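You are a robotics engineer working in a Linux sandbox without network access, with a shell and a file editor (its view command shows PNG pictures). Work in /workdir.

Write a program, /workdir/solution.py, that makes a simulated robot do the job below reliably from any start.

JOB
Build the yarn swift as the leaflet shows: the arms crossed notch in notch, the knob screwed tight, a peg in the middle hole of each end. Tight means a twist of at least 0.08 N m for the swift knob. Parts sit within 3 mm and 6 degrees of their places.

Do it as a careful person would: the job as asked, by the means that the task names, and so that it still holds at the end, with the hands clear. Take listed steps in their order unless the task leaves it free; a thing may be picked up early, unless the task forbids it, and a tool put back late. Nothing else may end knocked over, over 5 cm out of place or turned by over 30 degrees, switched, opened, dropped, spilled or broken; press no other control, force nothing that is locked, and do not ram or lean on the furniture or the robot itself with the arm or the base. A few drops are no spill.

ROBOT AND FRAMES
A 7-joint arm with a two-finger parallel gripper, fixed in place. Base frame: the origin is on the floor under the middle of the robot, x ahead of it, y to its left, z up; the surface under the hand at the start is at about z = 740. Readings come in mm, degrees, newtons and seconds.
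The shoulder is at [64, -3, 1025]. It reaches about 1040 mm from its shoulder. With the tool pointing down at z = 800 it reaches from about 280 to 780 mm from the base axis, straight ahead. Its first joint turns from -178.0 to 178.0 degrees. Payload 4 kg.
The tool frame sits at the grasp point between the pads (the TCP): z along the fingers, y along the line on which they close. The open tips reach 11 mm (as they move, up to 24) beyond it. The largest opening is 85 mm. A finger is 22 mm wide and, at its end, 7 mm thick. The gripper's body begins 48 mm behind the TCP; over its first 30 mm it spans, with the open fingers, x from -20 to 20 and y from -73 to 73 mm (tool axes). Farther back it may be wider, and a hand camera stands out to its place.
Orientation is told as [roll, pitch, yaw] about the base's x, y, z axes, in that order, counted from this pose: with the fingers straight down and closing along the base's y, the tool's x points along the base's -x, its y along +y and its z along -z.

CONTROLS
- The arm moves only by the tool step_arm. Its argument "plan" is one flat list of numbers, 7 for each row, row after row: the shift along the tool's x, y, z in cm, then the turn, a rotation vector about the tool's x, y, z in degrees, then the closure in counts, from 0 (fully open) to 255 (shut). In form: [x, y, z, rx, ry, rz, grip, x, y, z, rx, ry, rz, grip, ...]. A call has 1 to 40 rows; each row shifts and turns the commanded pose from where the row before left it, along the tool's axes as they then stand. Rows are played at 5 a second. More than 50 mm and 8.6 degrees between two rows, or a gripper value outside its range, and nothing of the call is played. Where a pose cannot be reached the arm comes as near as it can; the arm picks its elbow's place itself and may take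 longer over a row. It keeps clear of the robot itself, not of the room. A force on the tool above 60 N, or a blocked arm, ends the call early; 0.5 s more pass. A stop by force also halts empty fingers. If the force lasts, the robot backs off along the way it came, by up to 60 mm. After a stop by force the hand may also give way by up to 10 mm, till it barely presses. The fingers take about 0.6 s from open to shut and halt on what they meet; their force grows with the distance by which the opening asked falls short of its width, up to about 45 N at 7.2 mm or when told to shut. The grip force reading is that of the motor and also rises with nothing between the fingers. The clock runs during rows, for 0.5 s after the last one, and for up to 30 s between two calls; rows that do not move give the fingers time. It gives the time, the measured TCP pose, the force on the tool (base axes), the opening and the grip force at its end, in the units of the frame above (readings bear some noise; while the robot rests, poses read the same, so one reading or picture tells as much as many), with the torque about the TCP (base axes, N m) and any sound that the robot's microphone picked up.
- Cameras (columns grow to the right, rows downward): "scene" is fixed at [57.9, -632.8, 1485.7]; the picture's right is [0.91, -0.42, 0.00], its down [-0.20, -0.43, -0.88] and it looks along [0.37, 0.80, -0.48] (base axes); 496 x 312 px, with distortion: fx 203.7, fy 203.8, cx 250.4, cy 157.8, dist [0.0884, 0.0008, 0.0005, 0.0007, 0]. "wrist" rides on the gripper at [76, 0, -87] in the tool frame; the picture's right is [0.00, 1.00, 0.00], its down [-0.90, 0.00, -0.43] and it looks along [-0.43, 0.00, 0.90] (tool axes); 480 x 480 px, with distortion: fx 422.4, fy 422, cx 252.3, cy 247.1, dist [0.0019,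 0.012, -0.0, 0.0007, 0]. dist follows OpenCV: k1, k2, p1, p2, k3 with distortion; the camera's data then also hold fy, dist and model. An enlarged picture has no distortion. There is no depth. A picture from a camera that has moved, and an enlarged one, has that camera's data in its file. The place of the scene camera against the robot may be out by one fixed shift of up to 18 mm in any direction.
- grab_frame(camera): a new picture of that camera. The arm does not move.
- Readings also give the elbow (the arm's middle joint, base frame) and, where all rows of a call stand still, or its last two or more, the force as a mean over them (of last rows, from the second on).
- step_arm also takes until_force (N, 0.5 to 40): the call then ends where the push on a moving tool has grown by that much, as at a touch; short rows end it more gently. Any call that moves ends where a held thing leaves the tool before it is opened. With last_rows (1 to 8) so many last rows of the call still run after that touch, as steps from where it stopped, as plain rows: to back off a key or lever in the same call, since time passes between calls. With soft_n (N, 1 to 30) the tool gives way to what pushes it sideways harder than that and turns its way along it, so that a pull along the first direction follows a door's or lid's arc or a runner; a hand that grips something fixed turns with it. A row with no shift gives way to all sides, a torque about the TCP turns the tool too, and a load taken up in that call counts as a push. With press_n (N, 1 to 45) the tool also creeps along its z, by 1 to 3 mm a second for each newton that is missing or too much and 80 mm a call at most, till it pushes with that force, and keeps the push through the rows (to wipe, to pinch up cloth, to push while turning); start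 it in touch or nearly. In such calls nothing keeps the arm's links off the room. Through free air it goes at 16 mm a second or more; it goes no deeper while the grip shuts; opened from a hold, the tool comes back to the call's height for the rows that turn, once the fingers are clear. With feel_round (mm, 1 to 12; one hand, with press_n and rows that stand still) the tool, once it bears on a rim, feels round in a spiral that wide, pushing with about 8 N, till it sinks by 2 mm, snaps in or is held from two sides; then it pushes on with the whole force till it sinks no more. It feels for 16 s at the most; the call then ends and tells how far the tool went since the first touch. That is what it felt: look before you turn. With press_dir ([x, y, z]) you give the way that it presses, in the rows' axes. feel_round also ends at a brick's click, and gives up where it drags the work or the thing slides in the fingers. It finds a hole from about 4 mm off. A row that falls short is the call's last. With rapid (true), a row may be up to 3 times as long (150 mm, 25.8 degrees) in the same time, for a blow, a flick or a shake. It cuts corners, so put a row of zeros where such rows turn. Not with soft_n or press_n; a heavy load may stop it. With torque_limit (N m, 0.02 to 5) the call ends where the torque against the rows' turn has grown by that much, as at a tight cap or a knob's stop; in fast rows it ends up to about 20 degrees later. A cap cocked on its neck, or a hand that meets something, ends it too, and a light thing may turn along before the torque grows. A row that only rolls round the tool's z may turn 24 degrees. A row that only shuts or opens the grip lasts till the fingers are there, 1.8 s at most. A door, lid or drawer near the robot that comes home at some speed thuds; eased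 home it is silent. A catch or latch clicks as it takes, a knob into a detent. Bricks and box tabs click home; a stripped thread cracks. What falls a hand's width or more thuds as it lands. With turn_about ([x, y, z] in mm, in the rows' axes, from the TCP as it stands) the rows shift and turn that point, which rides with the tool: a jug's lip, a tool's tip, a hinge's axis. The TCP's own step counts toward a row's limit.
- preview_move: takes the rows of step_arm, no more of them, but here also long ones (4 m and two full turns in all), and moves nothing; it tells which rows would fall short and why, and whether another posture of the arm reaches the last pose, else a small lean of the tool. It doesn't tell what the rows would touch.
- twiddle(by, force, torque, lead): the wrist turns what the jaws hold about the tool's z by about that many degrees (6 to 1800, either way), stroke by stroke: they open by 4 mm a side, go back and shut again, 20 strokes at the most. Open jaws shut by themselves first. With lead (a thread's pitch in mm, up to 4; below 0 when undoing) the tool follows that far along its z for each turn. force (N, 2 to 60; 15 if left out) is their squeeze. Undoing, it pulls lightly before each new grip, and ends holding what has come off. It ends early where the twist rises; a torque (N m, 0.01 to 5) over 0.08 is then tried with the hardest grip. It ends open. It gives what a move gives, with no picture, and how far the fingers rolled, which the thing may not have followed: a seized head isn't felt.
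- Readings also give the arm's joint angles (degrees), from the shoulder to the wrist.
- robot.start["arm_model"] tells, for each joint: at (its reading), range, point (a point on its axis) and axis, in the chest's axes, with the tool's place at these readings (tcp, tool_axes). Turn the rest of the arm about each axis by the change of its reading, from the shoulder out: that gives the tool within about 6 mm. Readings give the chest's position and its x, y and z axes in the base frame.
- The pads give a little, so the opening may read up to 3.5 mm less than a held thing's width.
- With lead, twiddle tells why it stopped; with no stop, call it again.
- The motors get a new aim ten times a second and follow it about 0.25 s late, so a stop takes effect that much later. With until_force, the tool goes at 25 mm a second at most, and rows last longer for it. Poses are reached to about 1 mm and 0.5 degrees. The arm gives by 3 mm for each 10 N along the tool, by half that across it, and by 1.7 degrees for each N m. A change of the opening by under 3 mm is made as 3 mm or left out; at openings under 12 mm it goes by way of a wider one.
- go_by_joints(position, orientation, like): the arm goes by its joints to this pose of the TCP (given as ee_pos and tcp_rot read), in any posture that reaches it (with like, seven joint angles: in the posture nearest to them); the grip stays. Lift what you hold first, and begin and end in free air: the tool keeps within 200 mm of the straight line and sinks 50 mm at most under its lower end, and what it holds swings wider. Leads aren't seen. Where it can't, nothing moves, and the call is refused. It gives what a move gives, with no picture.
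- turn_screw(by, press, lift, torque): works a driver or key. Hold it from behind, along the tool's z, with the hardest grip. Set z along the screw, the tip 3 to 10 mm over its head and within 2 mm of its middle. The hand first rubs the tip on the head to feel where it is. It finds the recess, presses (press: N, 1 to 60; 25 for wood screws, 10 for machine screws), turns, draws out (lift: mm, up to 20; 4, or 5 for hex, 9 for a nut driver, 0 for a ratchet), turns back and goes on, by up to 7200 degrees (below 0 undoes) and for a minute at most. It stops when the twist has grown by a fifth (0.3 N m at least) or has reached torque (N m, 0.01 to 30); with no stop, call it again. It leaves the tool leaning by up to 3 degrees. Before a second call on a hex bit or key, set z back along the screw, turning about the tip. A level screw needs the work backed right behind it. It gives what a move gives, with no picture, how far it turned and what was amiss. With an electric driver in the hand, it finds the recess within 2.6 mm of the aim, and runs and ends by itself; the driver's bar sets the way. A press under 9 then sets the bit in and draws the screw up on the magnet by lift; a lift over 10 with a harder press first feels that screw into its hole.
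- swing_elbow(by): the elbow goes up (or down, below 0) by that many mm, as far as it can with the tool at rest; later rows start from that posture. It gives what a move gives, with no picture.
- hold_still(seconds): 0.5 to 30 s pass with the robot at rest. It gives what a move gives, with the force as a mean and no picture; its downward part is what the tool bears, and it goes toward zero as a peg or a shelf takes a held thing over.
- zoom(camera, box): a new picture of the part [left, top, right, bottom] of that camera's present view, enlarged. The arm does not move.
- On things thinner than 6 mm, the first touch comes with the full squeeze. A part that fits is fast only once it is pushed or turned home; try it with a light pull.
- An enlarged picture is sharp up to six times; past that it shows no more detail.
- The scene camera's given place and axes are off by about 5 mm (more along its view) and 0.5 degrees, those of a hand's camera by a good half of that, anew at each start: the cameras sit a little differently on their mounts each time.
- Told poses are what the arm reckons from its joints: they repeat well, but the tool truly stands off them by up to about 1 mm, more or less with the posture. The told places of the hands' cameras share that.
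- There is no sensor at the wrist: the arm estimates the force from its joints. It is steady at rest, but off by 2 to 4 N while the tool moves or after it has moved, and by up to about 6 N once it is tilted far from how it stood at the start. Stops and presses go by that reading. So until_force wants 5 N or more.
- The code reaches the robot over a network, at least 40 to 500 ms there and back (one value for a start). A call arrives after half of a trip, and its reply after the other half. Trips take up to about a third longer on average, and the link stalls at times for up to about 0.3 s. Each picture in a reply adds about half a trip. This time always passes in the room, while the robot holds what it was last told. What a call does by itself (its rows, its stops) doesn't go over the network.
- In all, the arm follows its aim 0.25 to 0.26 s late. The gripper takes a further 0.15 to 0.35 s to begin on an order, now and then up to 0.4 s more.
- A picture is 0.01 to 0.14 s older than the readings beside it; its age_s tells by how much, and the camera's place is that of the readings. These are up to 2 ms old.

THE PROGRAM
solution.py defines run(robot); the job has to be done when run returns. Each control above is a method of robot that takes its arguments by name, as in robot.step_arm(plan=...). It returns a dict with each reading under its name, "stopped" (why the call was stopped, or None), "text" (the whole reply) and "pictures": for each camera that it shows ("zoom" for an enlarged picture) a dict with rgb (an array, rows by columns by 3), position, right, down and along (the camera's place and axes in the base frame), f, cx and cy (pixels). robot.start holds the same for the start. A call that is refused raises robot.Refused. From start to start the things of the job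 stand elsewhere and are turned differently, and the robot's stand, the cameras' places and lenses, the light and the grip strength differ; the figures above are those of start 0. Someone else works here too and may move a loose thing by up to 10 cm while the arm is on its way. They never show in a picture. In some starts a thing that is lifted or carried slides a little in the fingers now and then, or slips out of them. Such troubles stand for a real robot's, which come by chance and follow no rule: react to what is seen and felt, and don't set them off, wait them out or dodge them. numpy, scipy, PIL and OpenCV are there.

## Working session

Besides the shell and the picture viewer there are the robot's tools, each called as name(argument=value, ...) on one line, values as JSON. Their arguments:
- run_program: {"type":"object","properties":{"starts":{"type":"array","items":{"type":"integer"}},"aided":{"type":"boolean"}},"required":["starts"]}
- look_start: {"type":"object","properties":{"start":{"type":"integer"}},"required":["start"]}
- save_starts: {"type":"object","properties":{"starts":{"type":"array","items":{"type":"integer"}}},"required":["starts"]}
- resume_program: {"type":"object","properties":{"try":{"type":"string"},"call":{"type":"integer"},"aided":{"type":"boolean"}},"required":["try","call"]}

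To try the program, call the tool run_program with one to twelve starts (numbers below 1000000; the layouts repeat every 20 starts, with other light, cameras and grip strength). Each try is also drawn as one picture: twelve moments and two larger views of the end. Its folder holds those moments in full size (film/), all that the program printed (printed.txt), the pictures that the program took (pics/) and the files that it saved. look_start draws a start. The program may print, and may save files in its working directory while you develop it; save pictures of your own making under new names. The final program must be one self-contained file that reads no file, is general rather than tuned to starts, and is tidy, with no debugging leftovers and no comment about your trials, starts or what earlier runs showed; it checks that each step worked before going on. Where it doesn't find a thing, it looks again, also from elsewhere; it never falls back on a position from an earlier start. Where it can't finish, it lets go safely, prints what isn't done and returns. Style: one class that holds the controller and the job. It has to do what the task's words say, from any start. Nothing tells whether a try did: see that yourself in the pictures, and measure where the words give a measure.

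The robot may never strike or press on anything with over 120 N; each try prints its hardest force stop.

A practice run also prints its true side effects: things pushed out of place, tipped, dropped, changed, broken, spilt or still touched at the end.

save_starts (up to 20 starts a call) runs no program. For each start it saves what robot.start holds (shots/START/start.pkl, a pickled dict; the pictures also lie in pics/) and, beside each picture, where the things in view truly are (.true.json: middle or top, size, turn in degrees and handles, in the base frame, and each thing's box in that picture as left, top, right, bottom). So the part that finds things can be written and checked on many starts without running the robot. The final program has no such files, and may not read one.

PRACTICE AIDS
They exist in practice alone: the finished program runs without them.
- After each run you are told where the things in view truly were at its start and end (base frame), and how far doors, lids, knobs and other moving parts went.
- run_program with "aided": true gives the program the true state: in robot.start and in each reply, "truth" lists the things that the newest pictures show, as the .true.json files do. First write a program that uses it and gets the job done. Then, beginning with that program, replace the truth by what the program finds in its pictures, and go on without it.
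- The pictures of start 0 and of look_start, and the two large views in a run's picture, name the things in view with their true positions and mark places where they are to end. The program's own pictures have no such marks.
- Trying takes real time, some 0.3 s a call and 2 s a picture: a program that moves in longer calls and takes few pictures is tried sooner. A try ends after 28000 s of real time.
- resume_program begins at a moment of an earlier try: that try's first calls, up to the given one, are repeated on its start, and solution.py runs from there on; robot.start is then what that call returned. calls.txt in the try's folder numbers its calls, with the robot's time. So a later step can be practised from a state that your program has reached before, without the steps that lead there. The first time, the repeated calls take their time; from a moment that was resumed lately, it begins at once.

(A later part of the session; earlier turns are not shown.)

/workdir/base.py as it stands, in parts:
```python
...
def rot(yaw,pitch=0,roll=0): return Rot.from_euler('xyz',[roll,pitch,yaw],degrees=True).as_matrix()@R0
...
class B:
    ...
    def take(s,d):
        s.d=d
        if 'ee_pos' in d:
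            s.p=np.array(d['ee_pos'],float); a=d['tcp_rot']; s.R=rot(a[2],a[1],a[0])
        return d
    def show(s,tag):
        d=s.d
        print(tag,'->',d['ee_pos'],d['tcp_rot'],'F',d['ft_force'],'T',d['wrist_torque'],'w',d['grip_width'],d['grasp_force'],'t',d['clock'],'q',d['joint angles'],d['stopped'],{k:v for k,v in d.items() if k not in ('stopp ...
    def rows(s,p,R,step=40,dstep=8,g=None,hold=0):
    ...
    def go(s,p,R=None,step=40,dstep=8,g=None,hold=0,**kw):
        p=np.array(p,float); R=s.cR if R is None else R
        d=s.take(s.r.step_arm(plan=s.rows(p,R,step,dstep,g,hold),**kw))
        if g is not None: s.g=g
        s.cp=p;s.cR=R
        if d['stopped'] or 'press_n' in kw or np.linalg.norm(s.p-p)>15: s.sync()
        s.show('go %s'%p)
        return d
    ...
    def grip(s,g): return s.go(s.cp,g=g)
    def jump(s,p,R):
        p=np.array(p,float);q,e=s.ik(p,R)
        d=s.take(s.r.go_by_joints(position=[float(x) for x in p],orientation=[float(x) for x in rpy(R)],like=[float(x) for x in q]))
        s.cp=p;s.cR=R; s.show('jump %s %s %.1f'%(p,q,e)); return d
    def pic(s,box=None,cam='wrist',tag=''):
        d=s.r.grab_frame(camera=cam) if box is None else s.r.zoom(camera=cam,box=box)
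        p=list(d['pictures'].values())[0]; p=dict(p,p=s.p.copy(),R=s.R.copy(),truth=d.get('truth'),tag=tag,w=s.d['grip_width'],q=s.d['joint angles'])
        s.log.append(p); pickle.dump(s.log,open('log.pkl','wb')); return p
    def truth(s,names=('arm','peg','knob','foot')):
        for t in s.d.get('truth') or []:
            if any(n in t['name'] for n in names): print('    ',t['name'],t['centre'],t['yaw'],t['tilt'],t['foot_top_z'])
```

run_program(starts=[1,2,3,4], aided=true)

```text
start 1: the program ran to its end; ended at 362 s after 252 calls; force stops 0; side effects: swift peg on the floor; picture: runs/018_start1/film.png
truly, at the start (base frame, mm): swift arm middle [395.0, 197.0, 758.0], turned -45.0 degrees; swift arm middle [435.0, 238.0, 758.0], turned -45.0 degrees; swift peg middle [296.0, 445.0, 802.0], turned -45.0 degrees; swift peg middle [254.0, 487.0, 802.0], turned -45.0 degrees; swift peg middle [346.0, 494.0, 802.0], turned -45.0 degrees; swift peg middle [303.0, 537.0, 802.0], turned -45.0 degrees; swift knob middle [620.0, 90.0, 762.0], turned 150.0 degrees; yarn swift project board middle [491.0, 293.0, 752.0], turned -45.0 degrees; swift foot middle [515.0, 318.0, 785.0], turned -45.0 degrees
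truly, at the end (base frame, mm): swift arm middle [395.0, 197.0, 758.0], turned -45.0 degrees; swift arm middle [423.0, 228.0, 762.0], turned -50.0 degrees; swift peg middle [201.0, -216.0, 8.0], turned 136.0 degrees; swift peg middle [647.0, 138.0, 757.0], turned -47.0 degrees; swift peg middle [599.0, 119.0, 757.0], turned -29.0 degrees; swift peg middle [674.0, 263.0, 757.0], turned -47.0 degrees; swift knob middle [620.0, 90.0, 762.0], turned 150.0 degrees; swift foot middle [515.0, 318.0, 785.0], turned -45.0 degrees; yarn swift project board middle [491.0, 293.0, 752.0], turned -45.0 degrees; yarn swift leaflet middle [714.0, 533.0, 873.0], turned -43.0 degrees

start 2: the program crashed; ended at 212 s after 137 calls; force stops 0; side effects: swift peg on the floor; swift peg is still touched; picture: runs/018_start2/film.png
truly, at the start (base frame, mm): swift arm middle [395.0, 268.0, 758.0], turned -45.0 degrees; swift arm middle [435.0, 308.0, 758.0], turned -45.0 degrees; swift peg middle [296.0, 516.0, 802.0], turned -45.0 degrees; swift peg middle [254.0, 558.0, 802.0], turned -45.0 degrees; swift peg middle [346.0, 565.0, 802.0], turned -45.0 degrees; swift peg middle [303.0, 608.0, 802.0], turned -45.0 degrees; swift knob middle [693.0, 290.0, 762.0], turned 170.0 degrees; yarn swift project board middle [491.0, 364.0, 752.0], turned -45.0 degrees; swift foot middle [515.0, 388.0, 785.0], turned -45.0 degrees
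truly, at the end (base frame, mm): swift arm middle [395.0, 268.0, 758.0], turned -45.0 degrees; swift arm middle [405.0, 295.0, 762.0], turned -45.0 degrees; swift peg middle [628.0, 241.0, 757.0], turned -4.0 degrees; swift peg middle [406.0, 313.0, 976.0], turned -45.0 degrees; swift peg middle [303.0, 608.0, 802.0], turned -45.0 degrees; swift knob middle [693.0, 290.0, 762.0], turned 170.0 degrees; yarn swift project board middle [491.0, 364.0, 752.0], turned -45.0 degrees; swift foot middle [515.0, 388.0, 785.0], turned -45.0 degrees
Traceback (most recent call last):
  File "solution.py", line 127, in run
    A=[t for t in T('swift arm') if t['tilt']>90][0]; e=np.array([np.cos(np.radians(A['yaw'])),np.sin(np.radians(A['yaw'])),0])
      ~~~~~~~~~~~~~~~~~~~~~~~~~~~~~~~~~~~~~~~~~~~^^^
IndexError: list index out of range

start 3: the program ran to its end; ended at 328 s after 252 calls; force stops 0; side effects: swift peg on the floor; picture: runs/018_start3/film.png
truly, at the start (base frame, mm): swift arm middle [395.0, 339.0, 758.0], turned -45.0 degrees; swift arm middle [435.0, 379.0, 758.0], turned -45.0 degrees; swift peg middle [296.0, 586.0, 802.0], turned -45.0 degrees; swift peg middle [254.0, 629.0, 802.0], turned -45.0 degrees; swift peg middle [346.0, 636.0, 802.0], turned -45.0 degrees; swift peg middle [303.0, 678.0, 802.0], turned -45.0 degrees; swift knob middle [633.0, 314.0, 762.0], turned -101.0 degrees; yarn swift project board middle [491.0, 434.0, 752.0], turned -45.0 degrees; swift foot middle [515.0, 459.0, 785.0], turned -45.0 degrees
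truly, at the end (base frame, mm): swift arm middle [385.0, 327.0, 758.0], turned -39.0 degrees; swift arm middle [426.0, 365.0, 758.0], turned -38.0 degrees; swift peg middle [614.0, 251.0, 757.0], turned 56.0 degrees; swift peg middle [596.0, 301.0, 771.0], turned -64.0 degrees; swift peg middle [673.0, 358.0, 757.0], turned -65.0 degrees; swift peg middle [476.0, 63.0, 8.0], turned 12.0 degrees; swift knob middle [634.0, 314.0, 762.0], turned -101.0 degrees; swift foot middle [515.0, 459.0, 785.0], turned -45.0 degrees; yarn swift project board middle [491.0, 434.0, 752.0], turned -45.0 degrees; yarn swift leaflet middle [739.0, 654.0, 873.0], turned -44.0 degrees

start 4: the program ran to its end; ended at 489 s after 392 calls; force stops 0; side effects: none; picture: runs/018_start4/film.png
truly, at the start (base frame, mm): swift arm middle [431.0, 162.0, 758.0], turned -45.0 degrees; swift arm middle [471.0, 202.0, 758.0], turned -45.0 degrees; swift peg middle [331.0, 410.0, 802.0], turned -45.0 degrees; swift peg middle [289.0, 452.0, 802.0], turned -45.0 degrees; swift peg middle [381.0, 459.0, 802.0], turned -45.0 degrees; swift peg middle [339.0, 501.0, 802.0], turned -45.0 degrees; swift knob middle [737.0, 205.0, 762.0], turned -4.0 degrees; yarn swift project board middle [526.0, 258.0, 752.0], turned -45.0 degrees; swift foot middle [551.0, 282.0, 785.0], turned -45.0 degrees
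truly, at the end (base frame, mm): swift arm middle [431.0, 162.0, 758.0], turned -45.0 degrees; swift arm middle [472.0, 204.0, 758.0], turned -50.0 degrees; swift peg middle [627.0, 122.0, 757.0], turned -53.0 degrees; swift peg middle [524.0, 61.0, 775.0], turned -57.0 degrees; swift peg middle [624.0, 183.0, 757.0], turned 124.0 degrees; swift peg middle [642.0, 166.0, 757.0], turned -48.0 degrees; swift knob middle [737.0, 205.0, 762.0], turned -4.0 degrees; swift foot middle [551.0, 282.0, 785.0], turned -45.0 degrees; yarn swift project board middle [526.0, 258.0, 752.0], turned -45.0 degrees; yarn swift leaflet middle [758.0, 526.0, 873.0], turned -41.0 degrees; yellow rainbow t-shirt middle [1020.0, 32.0, 773.0], its own corners (two of the hem, then the upper outer ends) [[976.0, -16.0, 741.0], [1017.0, 22.0, 741.0], [1110.0, -17.0, 741.0], [925.0, 47.0, 746.0]], the middle of its top edge [1083.0, 87.0, 742.0], 20% lying open
```

```bash
cd /workdir; cat > ea.py <<'EOF'
import sys,json,glob,numpy as np
R=[]
for f in sys.argv[1:]:
    L=open(f).read().split('\n'); print(f,len(L),[l for l in L if l and l[0]!='{']); R+=[json.loads(l) for l in L if l[:1]=='{']
for r in R: r['kick']=int(r['lost'] or abs(r['dy'])>4)
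for k in [k for k in R[0] if k not in('z','gf','lost','dy','yaw','da','kick')]:
    print(k,' '.join('%s: %d/%d/%d'%(x,sum(r['lost'] for r in R if r[k]==x),sum(r['kick'] for r in R if r[k]==x),sum(r[k]==x for r in R)) for x in sorted(set(r[k] for r in R))))
for r in [r for r in R if r['kick']][:30]: print(*r.values())
EOF
python ea.py runs/018*/exp.txt
```

```text
runs/018_start1/exp.txt 36 ['gone while held']
runs/018_start2/exp.txt 18 []
runs/018_start3/exp.txt 36 ['gone while held', 'gone while held', 'gone while held']
runs/018_start4/exp.txt 61 ['miss', 'miss']
h -1.0: 2/3/36 0.0: 1/2/31 1.0: 1/4/39 3.0: 4/8/35
light 0: 5/13/67 1: 3/4/74
op 21: 2/7/73 36: 6/10/68
tilt 0.0: 1/5/96 1.5: 7/12/45
0.0 0 36 1.5 0.4 26.9 0 28.0 -48.0 7.0 1
3.0 0 21 1.5 2.8 27.0 1 None -59.0 2.0 1
1.0 0 36 1.5 0.3 26.5 1 None -48.0 1.0 1
3.0 1 36 0.0 4.2 16.6 1 None -74.0 18.0 1
-1.0 0 36 1.5 0.3 19.6 1 None -59.0 5.0 1
3.0 0 36 0.0 3.1 19.1 0 30.0 -64.0 2.0 1
3.0 0 36 1.5 4.0 19.6 1 None -32.0 26.0 1
3.0 0 36 0.0 3.1 31.8 0 26.0 -58.0 2.0 1
-1.0 1 21 0.0 4.2 17.0 0 -30.0 88.0 3.0 1
0.0 0 21 1.5 0.9 31.2 1 None -60.0 12.0 1
1.0 0 21 1.5 1.2 31.1 0 49.0 -63.0 3.0 1
1.0 0 21 1.5 1.2 30.8 0 -36.0 -66.0 1.0 1
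3.0 0 21 1.5 2.6 30.7 0 -22.0 -101.0 1.0 1
3.0 0 36 0.0 2.7 30.4 0 20.0 -124.0 13.0 1
1.0 0 21 1.5 1.1 30.9 0 -43.0 -100.0 1.0 1
-1.0 1 36 1.5 0.1 0.0 1 None -150.0 3.0 1
3.0 1 36 1.5 3.5 16.8 1 None -47.0 1.0 1
```

```bash
cd /workdir; python - <<'EOF'
from vis0 import *
L=pickle.load(open('runs/011_start0/log.pkl','rb'))
for i,p in enumerate(L): print(i,p['tag'],p['p'],p['w'],'dist' in p)
ims=[L[i]['rgb'][:,:,::-1] for i in (2,3,4,11,12,13)]
cv2.imwrite('v/t1.png',np.vstack([np.hstack(ims[:3]),np.hstack(ims[3:])]))
EOF
```

```text
0 peg [402.  411.1 900. ] 36.4 True
1  [402.  411.1 900. ] 36.4 False
2  [401.7 411.  826.1] 36.4 False
3  [401.8 411.  826.4] 16.3 False
4  [401.6 411.2 945.5] 16.3 False
5 holes [715.1 411.  900.3] 16.3 True
6  [715.1 411.  900.3] 16.3 False
7  [726.7 389.5 887.7] 16.3 False
8  [727.1 389.5 866.5] 16.3 False
9  [728.2 390.  862.8] 16.3 False
10  [728.4 390.  932.4] 36.0 True
11 peg [359.7 453.2 900.3] 36.0 True
12  [359.7 453.2 900.3] 36.0 False
13  [359.3 453.1 825.5] 36.0 False
14  [359.4 453.2 825.7] 16.3 False
15  [359.7 453.4 945.7] 16.3 False
16 holes [721.1 202.1 900.5] 16.3 True
17  [721.1 202.1 900.5] 16.3 False
18  [727.6 178.8 887.9] 16.3 False
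19  [728.  178.5 875.2] 16.3 False
20  [727.9 178.5 875.2] 16.3 False
21  [727.5 178.9 944.6] 36.0 True
```

View /workdir/v/t1.png

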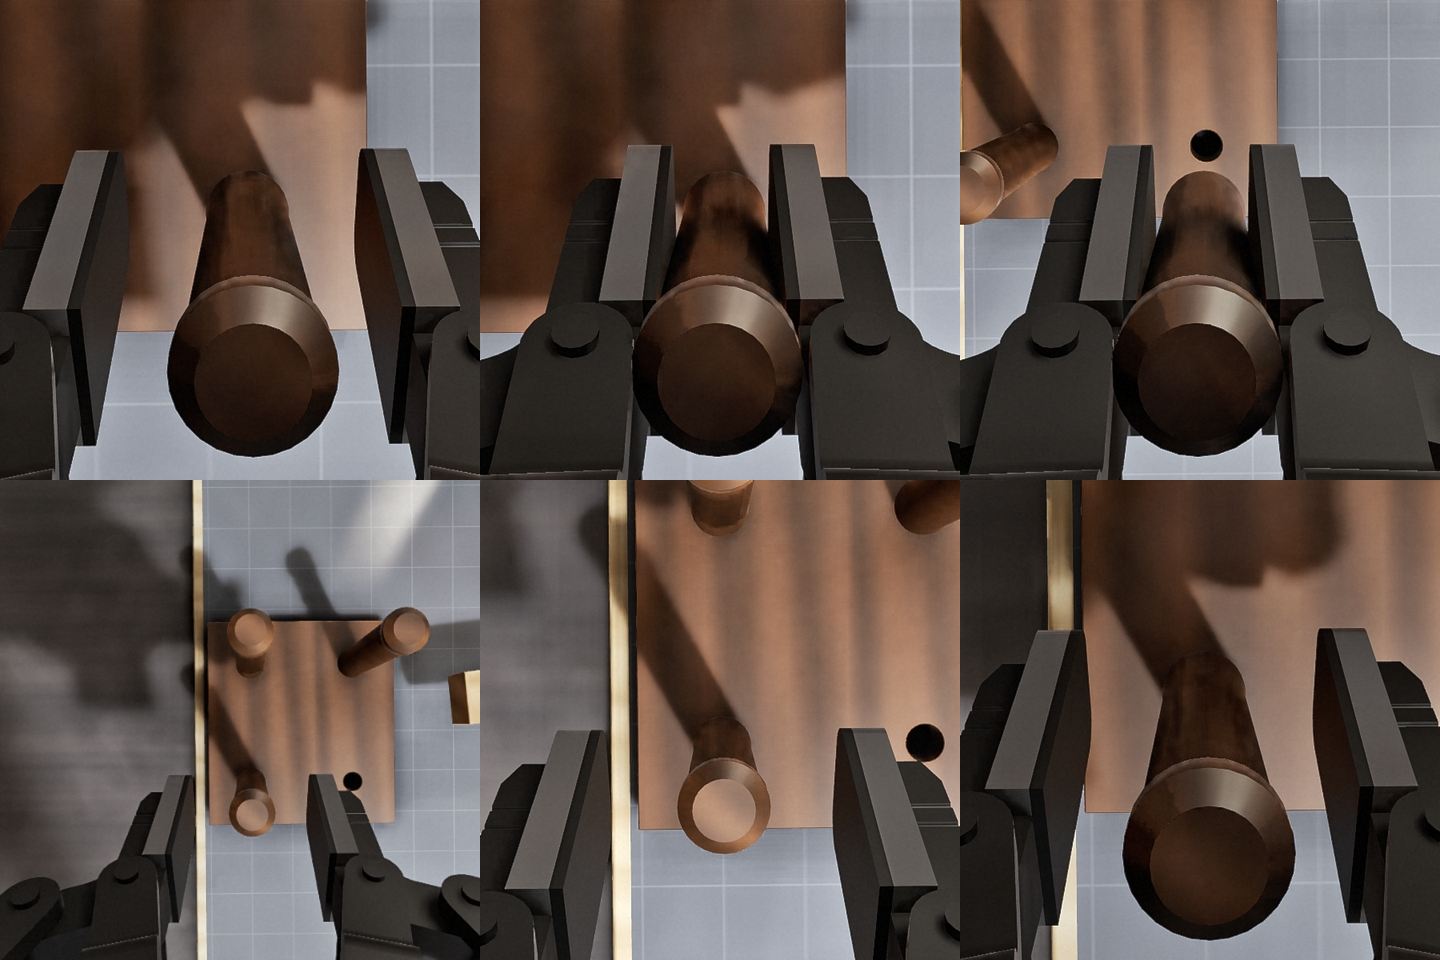

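```bash
cd /workdir; cat > exp_carry.py <<'EOF'
def G(w): return int(round(255*(1-w/85.)))
def run(robot):
    out=open('exp.txt','w'); st={'held':None,'known':{},'stage':''}
    u=np.array([1,-1,0])/2**.5; v=np.array([1,1,0])/2**.5; Z=np.array([0,0,1.]); H=np.array([1,1,0.])
    def show(s,tag):
        d=s.d; T=[t for t in d['truth'] if 'leaflet' not in t['name']]
        if d['stopped'] or d.get('heard'): print(st['stage'],'t',d['clock'],'STOP',d['stopped'],d.get('heard'),s.p,'w',d['grip_width'],file=out)
        if st['held'] and d['grip_width']<80:
            c=[t for t in T if st['held'] in t['name']]
            if c:
                t=min(c,key=lambda t:np.linalg.norm(s.R.T@(t['centre']-s.p)-st.get('rel',0)) if st.get('rel') is not None else np.linalg.norm(t['centre']-s.p)); rel=s.R.T@(t['centre']-s.p)
                if st.get('rel') is None: st['rel']=rel; st['tilt']=t['tilt']
                elif np.linalg.norm(rel-st['rel'])>2 or abs(t['tilt']-st['tilt'])>1.5:
                    print(st['stage'],'t',d['clock'],'SLIDE',(rel-st['rel']).round(1),'tilt',st['tilt'],t['tilt'],'z',t['foot_top_z'],'tcp',s.p.round(),'w',d['grip_width'],d['grasp_force'],file=out); st['rel']=rel; st['tilt']=t['tilt']; s.pic()
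        for t in T:
            if 'peg' in t['name']: continue
            k=t['name']+(str(t['tilt']>90) if 'arm' in t['name'] else '')
            if k in st['known'] and not (st['held'] and st['held'] in k) and np.linalg.norm(np.array(t['centre'])-st['known'][k]['centre'])>3:
                print(st['stage'],'t',d['clock'],'MOVED',k,np.array(t['centre'])-st['known'][k]['centre'],t['yaw']-st['known'][k]['yaw'],'tcp-thing',(s.p-st['known'][k]['centre']).round(),file=out)
            st['known'][k]=t
        out.flush()
    B.show=show
    b=B(robot); b.pic=lambda: b.take(robot.grab_frame(camera='wrist'))
    def T(n):
        return [t for t in (b.d['truth']) if n in t['name']]
    def look(): d=b.d; b.pic(); b.go(b.cp)
    b.jump(np.array([480,320,1190.]),rot(-135,25)); look()
    ft=np.array(T('foot')[0]['centre'])*H; b.go(ft-60*v+Z*1190); look()
    def carry(name,get,ori,zg,op,to):
        t=get()
        for k in range(3):
            p,R=ori(t); st['stage']=name+' approach'; b.go(b.cp*H+Z*max(b.cp[2],960)); b.jump(p*H+Z*960,R); look(); b.go(p*H+Z*(zg+70),g=G(op)); look()
            t2=get()
            if np.linalg.norm(np.array(t2['centre'])-t['centre'])<3: break
            t=t2
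        st['stage']=name+' descend'; b.go(p*H+Z*zg,step=10,until_force=15); st['stage']=name+' grip'; st['rel']=None; b.grip(255); st['held']=name.split()[0]; look()
        st['stage']=name+' lift'; b.go(p*H+Z*(zg+20),step=10); b.go(p*H+Z*(zg+(120 if 'peg' in name else 90)),step=20)
        st['stage']=name+' carry'; q=b.cp.copy(); b.go((q+to*H+Z*q[2])/2,step=25); b.go(to*H+Z*q[2],step=25); st['stage']=name+' hover'; b.go(b.cp,hold=10); b.go(b.cp-Z*5,hold=10)
        st['stage']=name+' back'; b.go(q,step=25); b.go(p*H+Z*(zg+15),step=20); b.go(p*H+Z*(zg+.5),step=3,until_force=8); b.grip(G(op)); st['held']=None; st['known']={k:x for k,x in st['known'].items() if name.split()[0] not in k}; b.go(b.cp+Z*90)
    def seen(n,f):
        def g():
            c=[t for t in T(n) if f(t)] or [t for t in st['known'].values() if n in t['name'] and f(t)]
            return c[0]
        return g
    def arm(t):
        y=(t['yaw']+135)%180-135; R=rot(y); return np.array(t['centre'])-32*R[:,0],R
    pegs=[np.array(t['centre']) for t in T('peg')]
    try:
        carry('arm low',seen('swift arm',lambda t:t['tilt']<90),arm,775,48,ft)
        carry('arm up',seen('swift arm',lambda t:t['tilt']>90),arm,775,48,ft)
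        def knob(t):
            p=np.array(t['centre']); R=rot(np.degrees(np.arctan2(p[1],p[0]-60))-180,25); return p-10*R[:,2],R
        b.go(ft+150*u+Z*1100); look()
        carry('knob',seen('knob',lambda t:1),knob,774,50,ft)
        for a,c in ((-245,-65),(-305,-65),(-245,5)):
            pg=ft+a*u+c*v; b.go(b.cp*H+Z*1000); b.jump(pg+Z*1000,rot(-135,25)); look()
            carry('peg',lambda:min(T('peg'),key=lambda t:np.linalg.norm((t['centre']-pg)[:2])),lambda t:(np.array(t['centre']),rot(-135,25)),818,36,ft-100*u)
    except Exception as e: print('EXC',st['stage'],repr(e)[:80],file=out)
EOF
{ cat base.py vis0.py; cat exp_carry.py; } > solution.py
```

```text
(no output)
```

run_program(starts=[1,2,3,4,5,6,7,8,9,10], aided=true)

```text
start 1: the program ran to its end; ended at 233 s after 153 calls; force stops 0; side effects: none; picture: runs/019_start1/film.png
truly, at the start (base frame, mm): swift arm middle [395.0, 197.0, 758.0], turned -45.0 degrees; swift arm middle [435.0, 238.0, 758.0], turned -45.0 degrees; swift peg middle [296.0, 445.0, 802.0], turned -45.0 degrees; swift peg middle [254.0, 487.0, 802.0], turned -45.0 degrees; swift peg middle [346.0, 494.0, 802.0], turned -45.0 degrees; swift peg middle [303.0, 537.0, 802.0], turned -45.0 degrees; swift knob middle [620.0, 90.0, 762.0], turned 150.0 degrees; yarn swift project board middle [491.0, 293.0, 752.0], turned -45.0 degrees; swift foot middle [515.0, 318.0, 785.0], turned -45.0 degrees
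truly, at the end (base frame, mm): swift arm middle [396.0, 197.0, 758.0], turned -45.0 degrees; swift arm middle [436.0, 238.0, 758.0], turned -45.0 degrees; swift peg middle [296.0, 446.0, 802.0], turned -45.0 degrees; swift peg middle [254.0, 488.0, 802.0], turned -45.0 degrees; swift peg middle [346.0, 495.0, 802.0], turned -45.0 degrees; swift peg middle [303.0, 537.0, 802.0], turned -45.0 degrees; swift knob middle [620.0, 90.0, 762.0], turned 150.0 degrees; yarn swift project board middle [491.0, 293.0, 752.0], turned -45.0 degrees; swift foot middle [515.0, 318.0, 785.0], turned -45.0 degrees; yarn swift leaflet middle [714.0, 533.0, 873.0], turned -43.0 degrees

start 2: the program ran to its end; ended at 245 s after 153 calls; force stops 0; side effects: none; picture: runs/019_start2/film.png
truly, at the start (base frame, mm): swift arm middle [395.0, 268.0, 758.0], turned -45.0 degrees; swift arm middle [435.0, 308.0, 758.0], turned -45.0 degrees; swift peg middle [296.0, 516.0, 802.0], turned -45.0 degrees; swift peg middle [254.0, 558.0, 802.0], turned -45.0 degrees; swift peg middle [346.0, 565.0, 802.0], turned -45.0 degrees; swift peg middle [303.0, 608.0, 802.0], turned -45.0 degrees; swift knob middle [693.0, 290.0, 762.0], turned 170.0 degrees; yarn swift project board middle [491.0, 364.0, 752.0], turned -45.0 degrees; swift foot middle [515.0, 388.0, 785.0], turned -45.0 degrees
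truly, at the end (base frame, mm): swift arm middle [396.0, 268.0, 758.0], turned -45.0 degrees; swift arm middle [436.0, 309.0, 758.0], turned -45.0 degrees; swift peg middle [296.0, 516.0, 802.0], turned -71.0 degrees; swift peg middle [254.0, 558.0, 802.0], turned -45.0 degrees; swift peg middle [345.0, 565.0, 802.0], turned -46.0 degrees; swift peg middle [303.0, 608.0, 802.0], turned -45.0 degrees; swift knob middle [693.0, 289.0, 762.0], turned 170.0 degrees; yarn swift project board middle [491.0, 364.0, 752.0], turned -45.0 degrees; swift foot middle [515.0, 388.0, 785.0], turned -45.0 degrees; yarn swift leaflet middle [759.0, 563.0, 873.0], turned -42.0 degrees

start 3: the program crashed; ended at 8 s after 3 calls; force stops 0; side effects: none; picture: runs/019_start3/film.png
truly, at the start (base frame, mm): swift arm middle [395.0, 339.0, 758.0], turned -45.0 degrees; swift arm middle [435.0, 379.0, 758.0], turned -45.0 degrees; swift peg middle [296.0, 586.0, 802.0], turned -45.0 degrees; swift peg middle [254.0, 629.0, 802.0], turned -45.0 degrees; swift peg middle [346.0, 636.0, 802.0], turned -45.0 degrees; swift peg middle [303.0, 678.0, 802.0], turned -45.0 degrees; swift knob middle [633.0, 314.0, 762.0], turned -101.0 degrees; yarn swift project board middle [491.0, 434.0, 752.0], turned -45.0 degrees; swift foot middle [515.0, 459.0, 785.0], turned -45.0 degrees
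truly, at the end (base frame, mm): swift arm middle [395.0, 339.0, 758.0], turned -45.0 degrees; swift arm middle [435.0, 379.0, 758.0], turned -45.0 degrees; swift peg middle [296.0, 586.0, 802.0], turned -45.0 degrees; swift peg middle [254.0, 629.0, 802.0], turned -45.0 degrees; swift peg middle [346.0, 636.0, 802.0], turned -45.0 degrees; swift peg middle [303.0, 678.0, 802.0], turned -45.0 degrees; swift knob middle [633.0, 314.0, 762.0], turned -101.0 degrees
Traceback (most recent call last):
  File "solution.py", line 139, in run
    ft=np.array(T('foot')[0]['centre'])*H; b.go(ft-60*v+Z*1190); look()
                ~~~~~~~~~^^^
IndexError: list index out of range

start 4: the program ran to its end; ended at 213 s after 155 calls; force stops 0; side effects: none; picture: runs/019_start4/film.png
truly, at the start (base frame, mm): swift arm middle [431.0, 162.0, 758.0], turned -45.0 degrees; swift arm middle [471.0, 202.0, 758.0], turned -45.0 degrees; swift peg middle [331.0, 410.0, 802.0], turned -45.0 degrees; swift peg middle [289.0, 452.0, 802.0], turned -45.0 degrees; swift peg middle [381.0, 459.0, 802.0], turned -45.0 degrees; swift peg middle [339.0, 501.0, 802.0], turned -45.0 degrees; swift knob middle [737.0, 205.0, 762.0], turned -4.0 degrees; yarn swift project board middle [526.0, 258.0, 752.0], turned -45.0 degrees; swift foot middle [551.0, 282.0, 785.0], turned -45.0 degrees
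truly, at the end (base frame, mm): swift arm middle [431.0, 162.0, 758.0], turned -45.0 degrees; swift arm middle [471.0, 203.0, 758.0], turned -45.0 degrees; swift peg middle [332.0, 410.0, 802.0], turned -45.0 degrees; swift peg middle [289.0, 453.0, 802.0], turned -45.0 degrees; swift peg middle [381.0, 460.0, 802.0], turned -45.0 degrees; swift peg middle [339.0, 501.0, 802.0], turned -45.0 degrees; swift knob middle [737.0, 206.0, 762.0], turned -3.0 degrees; yarn swift project board middle [526.0, 258.0, 752.0], turned -45.0 degrees; swift foot middle [551.0, 282.0, 785.0], turned -45.0 degrees; yarn swift leaflet middle [758.0, 526.0, 873.0], turned -41.0 degrees

start 5: the program ran to its end; ended at 209 s after 158 calls; force stops 0; side effects: none; picture: runs/019_start5/film.png
truly, at the start (base frame, mm): swift arm middle [466.0, 268.0, 758.0], turned -45.0 degrees; swift arm middle [506.0, 309.0, 758.0], turned -45.0 degrees; swift peg middle [367.0, 516.0, 802.0], turned -45.0 degrees; swift peg middle [324.0, 558.0, 802.0], turned -45.0 degrees; swift peg middle [416.0, 565.0, 802.0], turned -45.0 degrees; swift peg middle [374.0, 608.0, 802.0], turned -45.0 degrees; swift knob middle [797.0, 313.0, 762.0], turned 57.0 degrees
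truly, at the end (base frame, mm): swift arm middle [466.0, 269.0, 758.0], turned -45.0 degrees; swift arm middle [507.0, 308.0, 758.0], turned -45.0 degrees; swift peg middle [367.0, 516.0, 802.0], turned -45.0 degrees; swift peg middle [535.0, 426.0, 775.0], turned -6.0 degrees; swift peg middle [416.0, 566.0, 802.0], turned -45.0 degrees; swift peg middle [374.0, 608.0, 802.0], turned -45.0 degrees; swift knob middle [797.0, 314.0, 762.0], turned 57.0 degrees; yarn swift project board middle [561.0, 364.0, 752.0], turned -45.0 degrees; swift foot middle [586.0, 388.0, 785.0], turned -45.0 degrees; yarn swift leaflet middle [846.0, 571.0, 873.0], turned -47.0 degrees

start 6: the program ran to its end; ended at 271 s after 153 calls; force stops 0; side effects: none; picture: runs/019_start6/film.png
truly, at the start (base frame, mm): swift arm middle [395.0, 127.0, 758.0], turned -45.0 degrees; swift arm middle [436.0, 167.0, 758.0], turned -45.0 degrees; swift peg middle [296.0, 374.0, 802.0], turned -45.0 degrees; swift peg middle [254.0, 417.0, 802.0], turned -45.0 degrees; swift peg middle [346.0, 424.0, 802.0], turned -45.0 degrees; swift peg middle [303.0, 466.0, 802.0], turned -45.0 degrees; swift knob middle [612.0, 13.0, 762.0], turned 180.0 degrees; swift foot middle [515.0, 247.0, 785.0], turned -45.0 degrees; yarn swift project board middle [491.0, 222.0, 752.0], turned -45.0 degrees
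truly, at the end (base frame, mm): swift arm middle [396.0, 127.0, 758.0], turned -45.0 degrees; swift arm middle [435.0, 168.0, 758.0], turned -45.0 degrees; swift peg middle [296.0, 374.0, 802.0], turned -37.0 degrees; swift peg middle [253.0, 417.0, 802.0], turned -45.0 degrees; swift peg middle [345.0, 424.0, 802.0], turned -38.0 degrees; swift peg middle [303.0, 466.0, 802.0], turned -45.0 degrees; yarn swift project board middle [491.0, 222.0, 752.0], turned -45.0 degrees; swift foot middle [515.0, 247.0, 785.0], turned -45.0 degrees; yarn swift leaflet middle [744.0, 458.0, 873.0], turned -40.0 degrees

start 7: the program crashed; ended at 9 s after 3 calls; force stops 0; side effects: none; picture: runs/019_start7/film.png
truly, at the start (base frame, mm): swift arm middle [513.0, 116.0, 758.0], turned -43.0 degrees; swift arm middle [542.0, 202.0, 758.0], turned -45.0 degrees; swift peg middle [402.0, 410.0, 802.0], turned -45.0 degrees; swift peg middle [360.0, 452.0, 802.0], turned -45.0 degrees; swift peg middle [452.0, 459.0, 802.0], turned -45.0 degrees; swift peg middle [409.0, 502.0, 802.0], turned -45.0 degrees; swift knob middle [751.0, 61.0, 762.0], turned 90.0 degrees; yarn swift project board middle [597.0, 258.0, 752.0], turned -45.0 degrees; swift foot middle [621.0, 282.0, 785.0], turned -45.0 degrees
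truly, at the end (base frame, mm): swift arm middle [513.0, 116.0, 758.0], turned -43.0 degrees; swift arm middle [542.0, 202.0, 758.0], turned -45.0 degrees; swift peg middle [402.0, 410.0, 802.0], turned -45.0 degrees; swift peg middle [360.0, 452.0, 802.0], turned -45.0 degrees; swift peg middle [452.0, 459.0, 802.0], turned -45.0 degrees; swift peg middle [409.0, 502.0, 802.0], turned -45.0 degrees; swift knob middle [751.0, 61.0, 762.0], turned 90.0 degrees
Traceback (most recent call last):
  File "solution.py", line 139, in run
    ft=np.array(T('foot')[0]['centre'])*H; b.go(ft-60*v+Z*1190); look()
                ~~~~~~~~~^^^
IndexError: list index out of range

start 8: the program ran to its end; ended at 271 s after 153 calls; force stops 0; side effects: none; picture: runs/019_start8/film.png
truly, at the start (base frame, mm): swift arm middle [360.0, 233.0, 758.0], turned -45.0 degrees; swift arm middle [400.0, 273.0, 758.0], turned -45.0 degrees; swift peg middle [261.0, 480.0, 802.0], turned -45.0 degrees; swift peg middle [218.0, 523.0, 802.0], turned -45.0 degrees; swift peg middle [310.0, 530.0, 802.0], turned -45.0 degrees; swift peg middle [268.0, 572.0, 802.0], turned -45.0 degrees; swift knob middle [661.0, 263.0, 762.0], turned 129.0 degrees; yarn swift project board middle [455.0, 328.0, 752.0], turned -45.0 degrees; swift foot middle [480.0, 353.0, 785.0], turned -45.0 degrees
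truly, at the end (base frame, mm): swift arm middle [360.0, 233.0, 758.0], turned -45.0 degrees; swift arm middle [400.0, 273.0, 758.0], turned -45.0 degrees; swift peg middle [261.0, 481.0, 802.0], turned -45.0 degrees; swift peg middle [218.0, 523.0, 802.0], turned -45.0 degrees; swift peg middle [311.0, 530.0, 802.0], turned -45.0 degrees; swift peg middle [268.0, 572.0, 802.0], turned -45.0 degrees; swift knob middle [661.0, 263.0, 762.0], turned 130.0 degrees; yarn swift project board middle [455.0, 328.0, 752.0], turned -45.0 degrees; swift foot middle [480.0, 353.0, 785.0], turned -45.0 degrees; yarn swift leaflet middle [594.0, 646.0, 873.0], turned -51.0 degrees

start 9: the program ran to its end; ended at 261 s after 161 calls; force stops 0; side effects: none; picture: runs/019_start9/film.png
truly, at the start (base frame, mm): swift arm middle [431.0, 233.0, 758.0], turned -45.0 degrees; swift arm middle [471.0, 273.0, 758.0], turned -45.0 degrees; swift peg middle [331.0, 480.0, 802.0], turned -45.0 degrees; swift peg middle [289.0, 523.0, 802.0], turned -45.0 degrees; swift peg middle [381.0, 530.0, 802.0], turned -45.0 degrees; swift peg middle [338.0, 572.0, 802.0], turned -45.0 degrees; swift knob middle [754.0, 193.0, 762.0], turned -80.0 degrees; yarn swift project board middle [526.0, 328.0, 752.0], turned -45.0 degrees; swift foot middle [551.0, 353.0, 785.0], turned -45.0 degrees
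truly, at the end (base frame, mm): swift arm middle [432.0, 233.0, 758.0], turned -45.0 degrees; swift arm middle [471.0, 273.0, 758.0], turned -45.0 degrees; swift peg middle [331.0, 481.0, 802.0], turned -45.0 degrees; swift peg middle [289.0, 523.0, 802.0], turned -45.0 degrees; swift peg middle [381.0, 531.0, 802.0], turned -45.0 degrees; swift peg middle [338.0, 572.0, 802.0], turned -45.0 degrees; swift knob middle [668.0, 203.0, 762.0], turned -78.0 degrees; yarn swift project board middle [526.0, 328.0, 752.0], turned -45.0 degrees; swift foot middle [551.0, 353.0, 785.0], turned -45.0 degrees; yarn swift leaflet middle [702.0, 608.0, 873.0], turned -50.0 degrees

start 10: the program ran to its end; ended at 218 s after 159 calls; force stops 0; side effects: none; picture: runs/019_start10/film.png
truly, at the start (base frame, mm): swift arm middle [395.0, 127.0, 758.0], turned -45.0 degrees; swift arm middle [436.0, 167.0, 758.0], turned -45.0 degrees; swift peg middle [296.0, 374.0, 802.0], turned -45.0 degrees; swift peg middle [254.0, 416.0, 802.0], turned -45.0 degrees; swift peg middle [346.0, 424.0, 802.0], turned -45.0 degrees; swift peg middle [303.0, 466.0, 802.0], turned -45.0 degrees; swift knob middle [646.0, 65.0, 762.0], turned -87.0 degrees; swift foot middle [515.0, 247.0, 785.0], turned -45.0 degrees; yarn swift project board middle [491.0, 222.0, 752.0], turned -45.0 degrees
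truly, at the end (base frame, mm): swift arm middle [396.0, 126.0, 758.0], turned -45.0 degrees; swift arm middle [435.0, 167.0, 758.0], turned -45.0 degrees; swift peg middle [296.0, 375.0, 802.0], turned -55.0 degrees; swift peg middle [254.0, 417.0, 802.0], turned -45.0 degrees; swift peg middle [345.0, 423.0, 802.0], turned -49.0 degrees; swift peg middle [303.0, 466.0, 802.0], turned -45.0 degrees; swift knob middle [646.0, 65.0, 762.0], turned -91.0 degrees; yarn swift project board middle [491.0, 222.0, 752.0], turned -45.0 degrees; swift foot middle [515.0, 247.0, 785.0], turned -45.0 degrees; yarn swift leaflet middle [641.0, 518.0, 873.0], turned -36.0 degrees
```

```bash
cd /workdir; for d in $(ls -d runs/019* | sort -V); do echo $d; cut -c1-190 $d/exp.txt | head -12; done
```

```text
runs/019_start1
runs/019_start2
runs/019_start3
runs/019_start4
knob back t 108.6 SLIDE [ 2.   0.3 -0.4] tilt 0 0 z [749.0, 775.0] tcp [732. 203. 774.] w 50.4 0.0
peg back t 142.9 SLIDE [-2.   0.9  0.5] tilt 0 0 z [750.0, 854.0] tcp [332. 411. 819.] w 36.1 0.1
runs/019_start5
peg carry t 162.7 STOP stopped in row 5: the held thing left the tool; the commanded pose is now the measured one thud [515.6 458.8 938.3] w 0.0
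peg carry t 162.7 SLIDE [-71.6  36.8 128.7] tilt 1 64 z [743.0, 808.0] tcp [516. 459. 938.] w 0.0 20.5
peg hover t 168.3 SLIDE [ 2.2  0.2 -4.8] tilt 64 64 z [743.0, 808.0] tcp [516. 459. 933.] w 0.0 20.9
peg back t 170.8 SLIDE [ 19.9  22.9 -14.6] tilt 64 0 z [750.0, 854.0] tcp [324. 558. 938.] w 0.0 20.5
peg back t 172.6 SLIDE [ 45.8  -0.2 -95.4] tilt 0 0 z [750.0, 854.0] tcp [323. 557. 832.] w 0.0 21.3
peg back t 174.2 SLIDE [  5.3   0.4 -13.4] tilt 0 0 z [750.0, 854.0] tcp [324. 558. 818.] w 0.0 20.9
runs/019_start6
runs/019_start7
runs/019_start8
runs/019_start9
knob descend t 107.5 MOVED swift knob [-86.  10.   0.] 2.0 tcp-thing [-4. -1. 12.]
knob lift t 112.0 STOP stopped in row 2: the held thing left the tool; the commanded pose is now the measured one None [749.8 192.1 792.9] w 0.0
knob lift t 112.0 SLIDE [-7.2  1.1 16.2] tilt 0 0 z [749.0, 775.0] tcp [750. 192. 793.] w 0.0 31.8
knob lift t 114.1 SLIDE [-29.2  -0.7  64.5] tilt 0 0 z [749.0, 775.0] tcp [749. 191. 864.] w 0.0 32.1
knob carry t 116.6 SLIDE [ 66.2 104.2  31.2] tilt 0 0 z [749.0, 775.0] tcp [650. 272. 864.] w 0.0 32.2
knob carry t 119.3 SLIDE [ 67.8 104.8  31.4] tilt 0 0 z [749.0, 775.0] tcp [550. 353. 864.] w 0.0 32.3
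knob hover t 125.9 SLIDE [ 1.7 -0.  -4.8] tilt 0 0 z [749.0, 775.0] tcp [551. 353. 858.] w 0.0 32.0
knob back t 129.6 SLIDE [-136.4 -209.6  -58. ] tilt 0 0 z [749.0, 775.0] tcp [750. 191. 864.] w 0.0 31.9
knob back t 131.9 SLIDE [ 31.6   0.6 -68.4] tilt 0 0 z [749.0, 775.0] tcp [750. 192. 789.] w 0.0 32.1
knob back t 134.3 SLIDE [  5.6   0.2 -12.3] tilt 0 0 z [749.0, 775.0] tcp [750. 192. 775.] w 0.0 32.1
runs/019_start10
arm low lift t 28.5 STOP stopped in row 4: the held thing left the tool; the commanded pose is now the measured one None [417.8 104.5 865.4] w 0.0
arm low lift t 28.5 SLIDE [-0.8 -0.5 90. ] tilt 0 0 z [749.0, 767.0] tcp [418. 104. 865.] w 0.0 29.4
arm low carry t 30.1 SLIDE [-15.7 -27.3  -0.2] tilt 0 180 z [749.0, 767.0] tcp [466. 176. 865.] w 0.0 29.3
arm low carry t 31.6 SLIDE [-16.3 -84.7   0.5] tilt 180 180 z [749.0, 767.0] tcp [515. 248. 866.] w 0.0 29.5
arm low hover t 37.4 SLIDE [ 0.4  0.2 -5.1] tilt 180 180 z [749.0, 767.0] tcp [515. 247. 861.] w 0.0 29.9
arm low back t 39.5 SLIDE [ 30.9 111.9   5.8] tilt 180 0 z [749.0, 767.0] tcp [417. 105. 866.] w 0.0 30.1
arm low back t 41.0 SLIDE [  0.8   0.  -75.8] tilt 0 0 z [749.0, 767.0] tcp [418. 104. 791.] w 0.0 27.3
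arm low back t 42.3 STOP stopped in row 3: the force on the tool changed by as much as was asked; the commanded pose now lies on the row's line, as far along as the tool got None [418.2 104.
```

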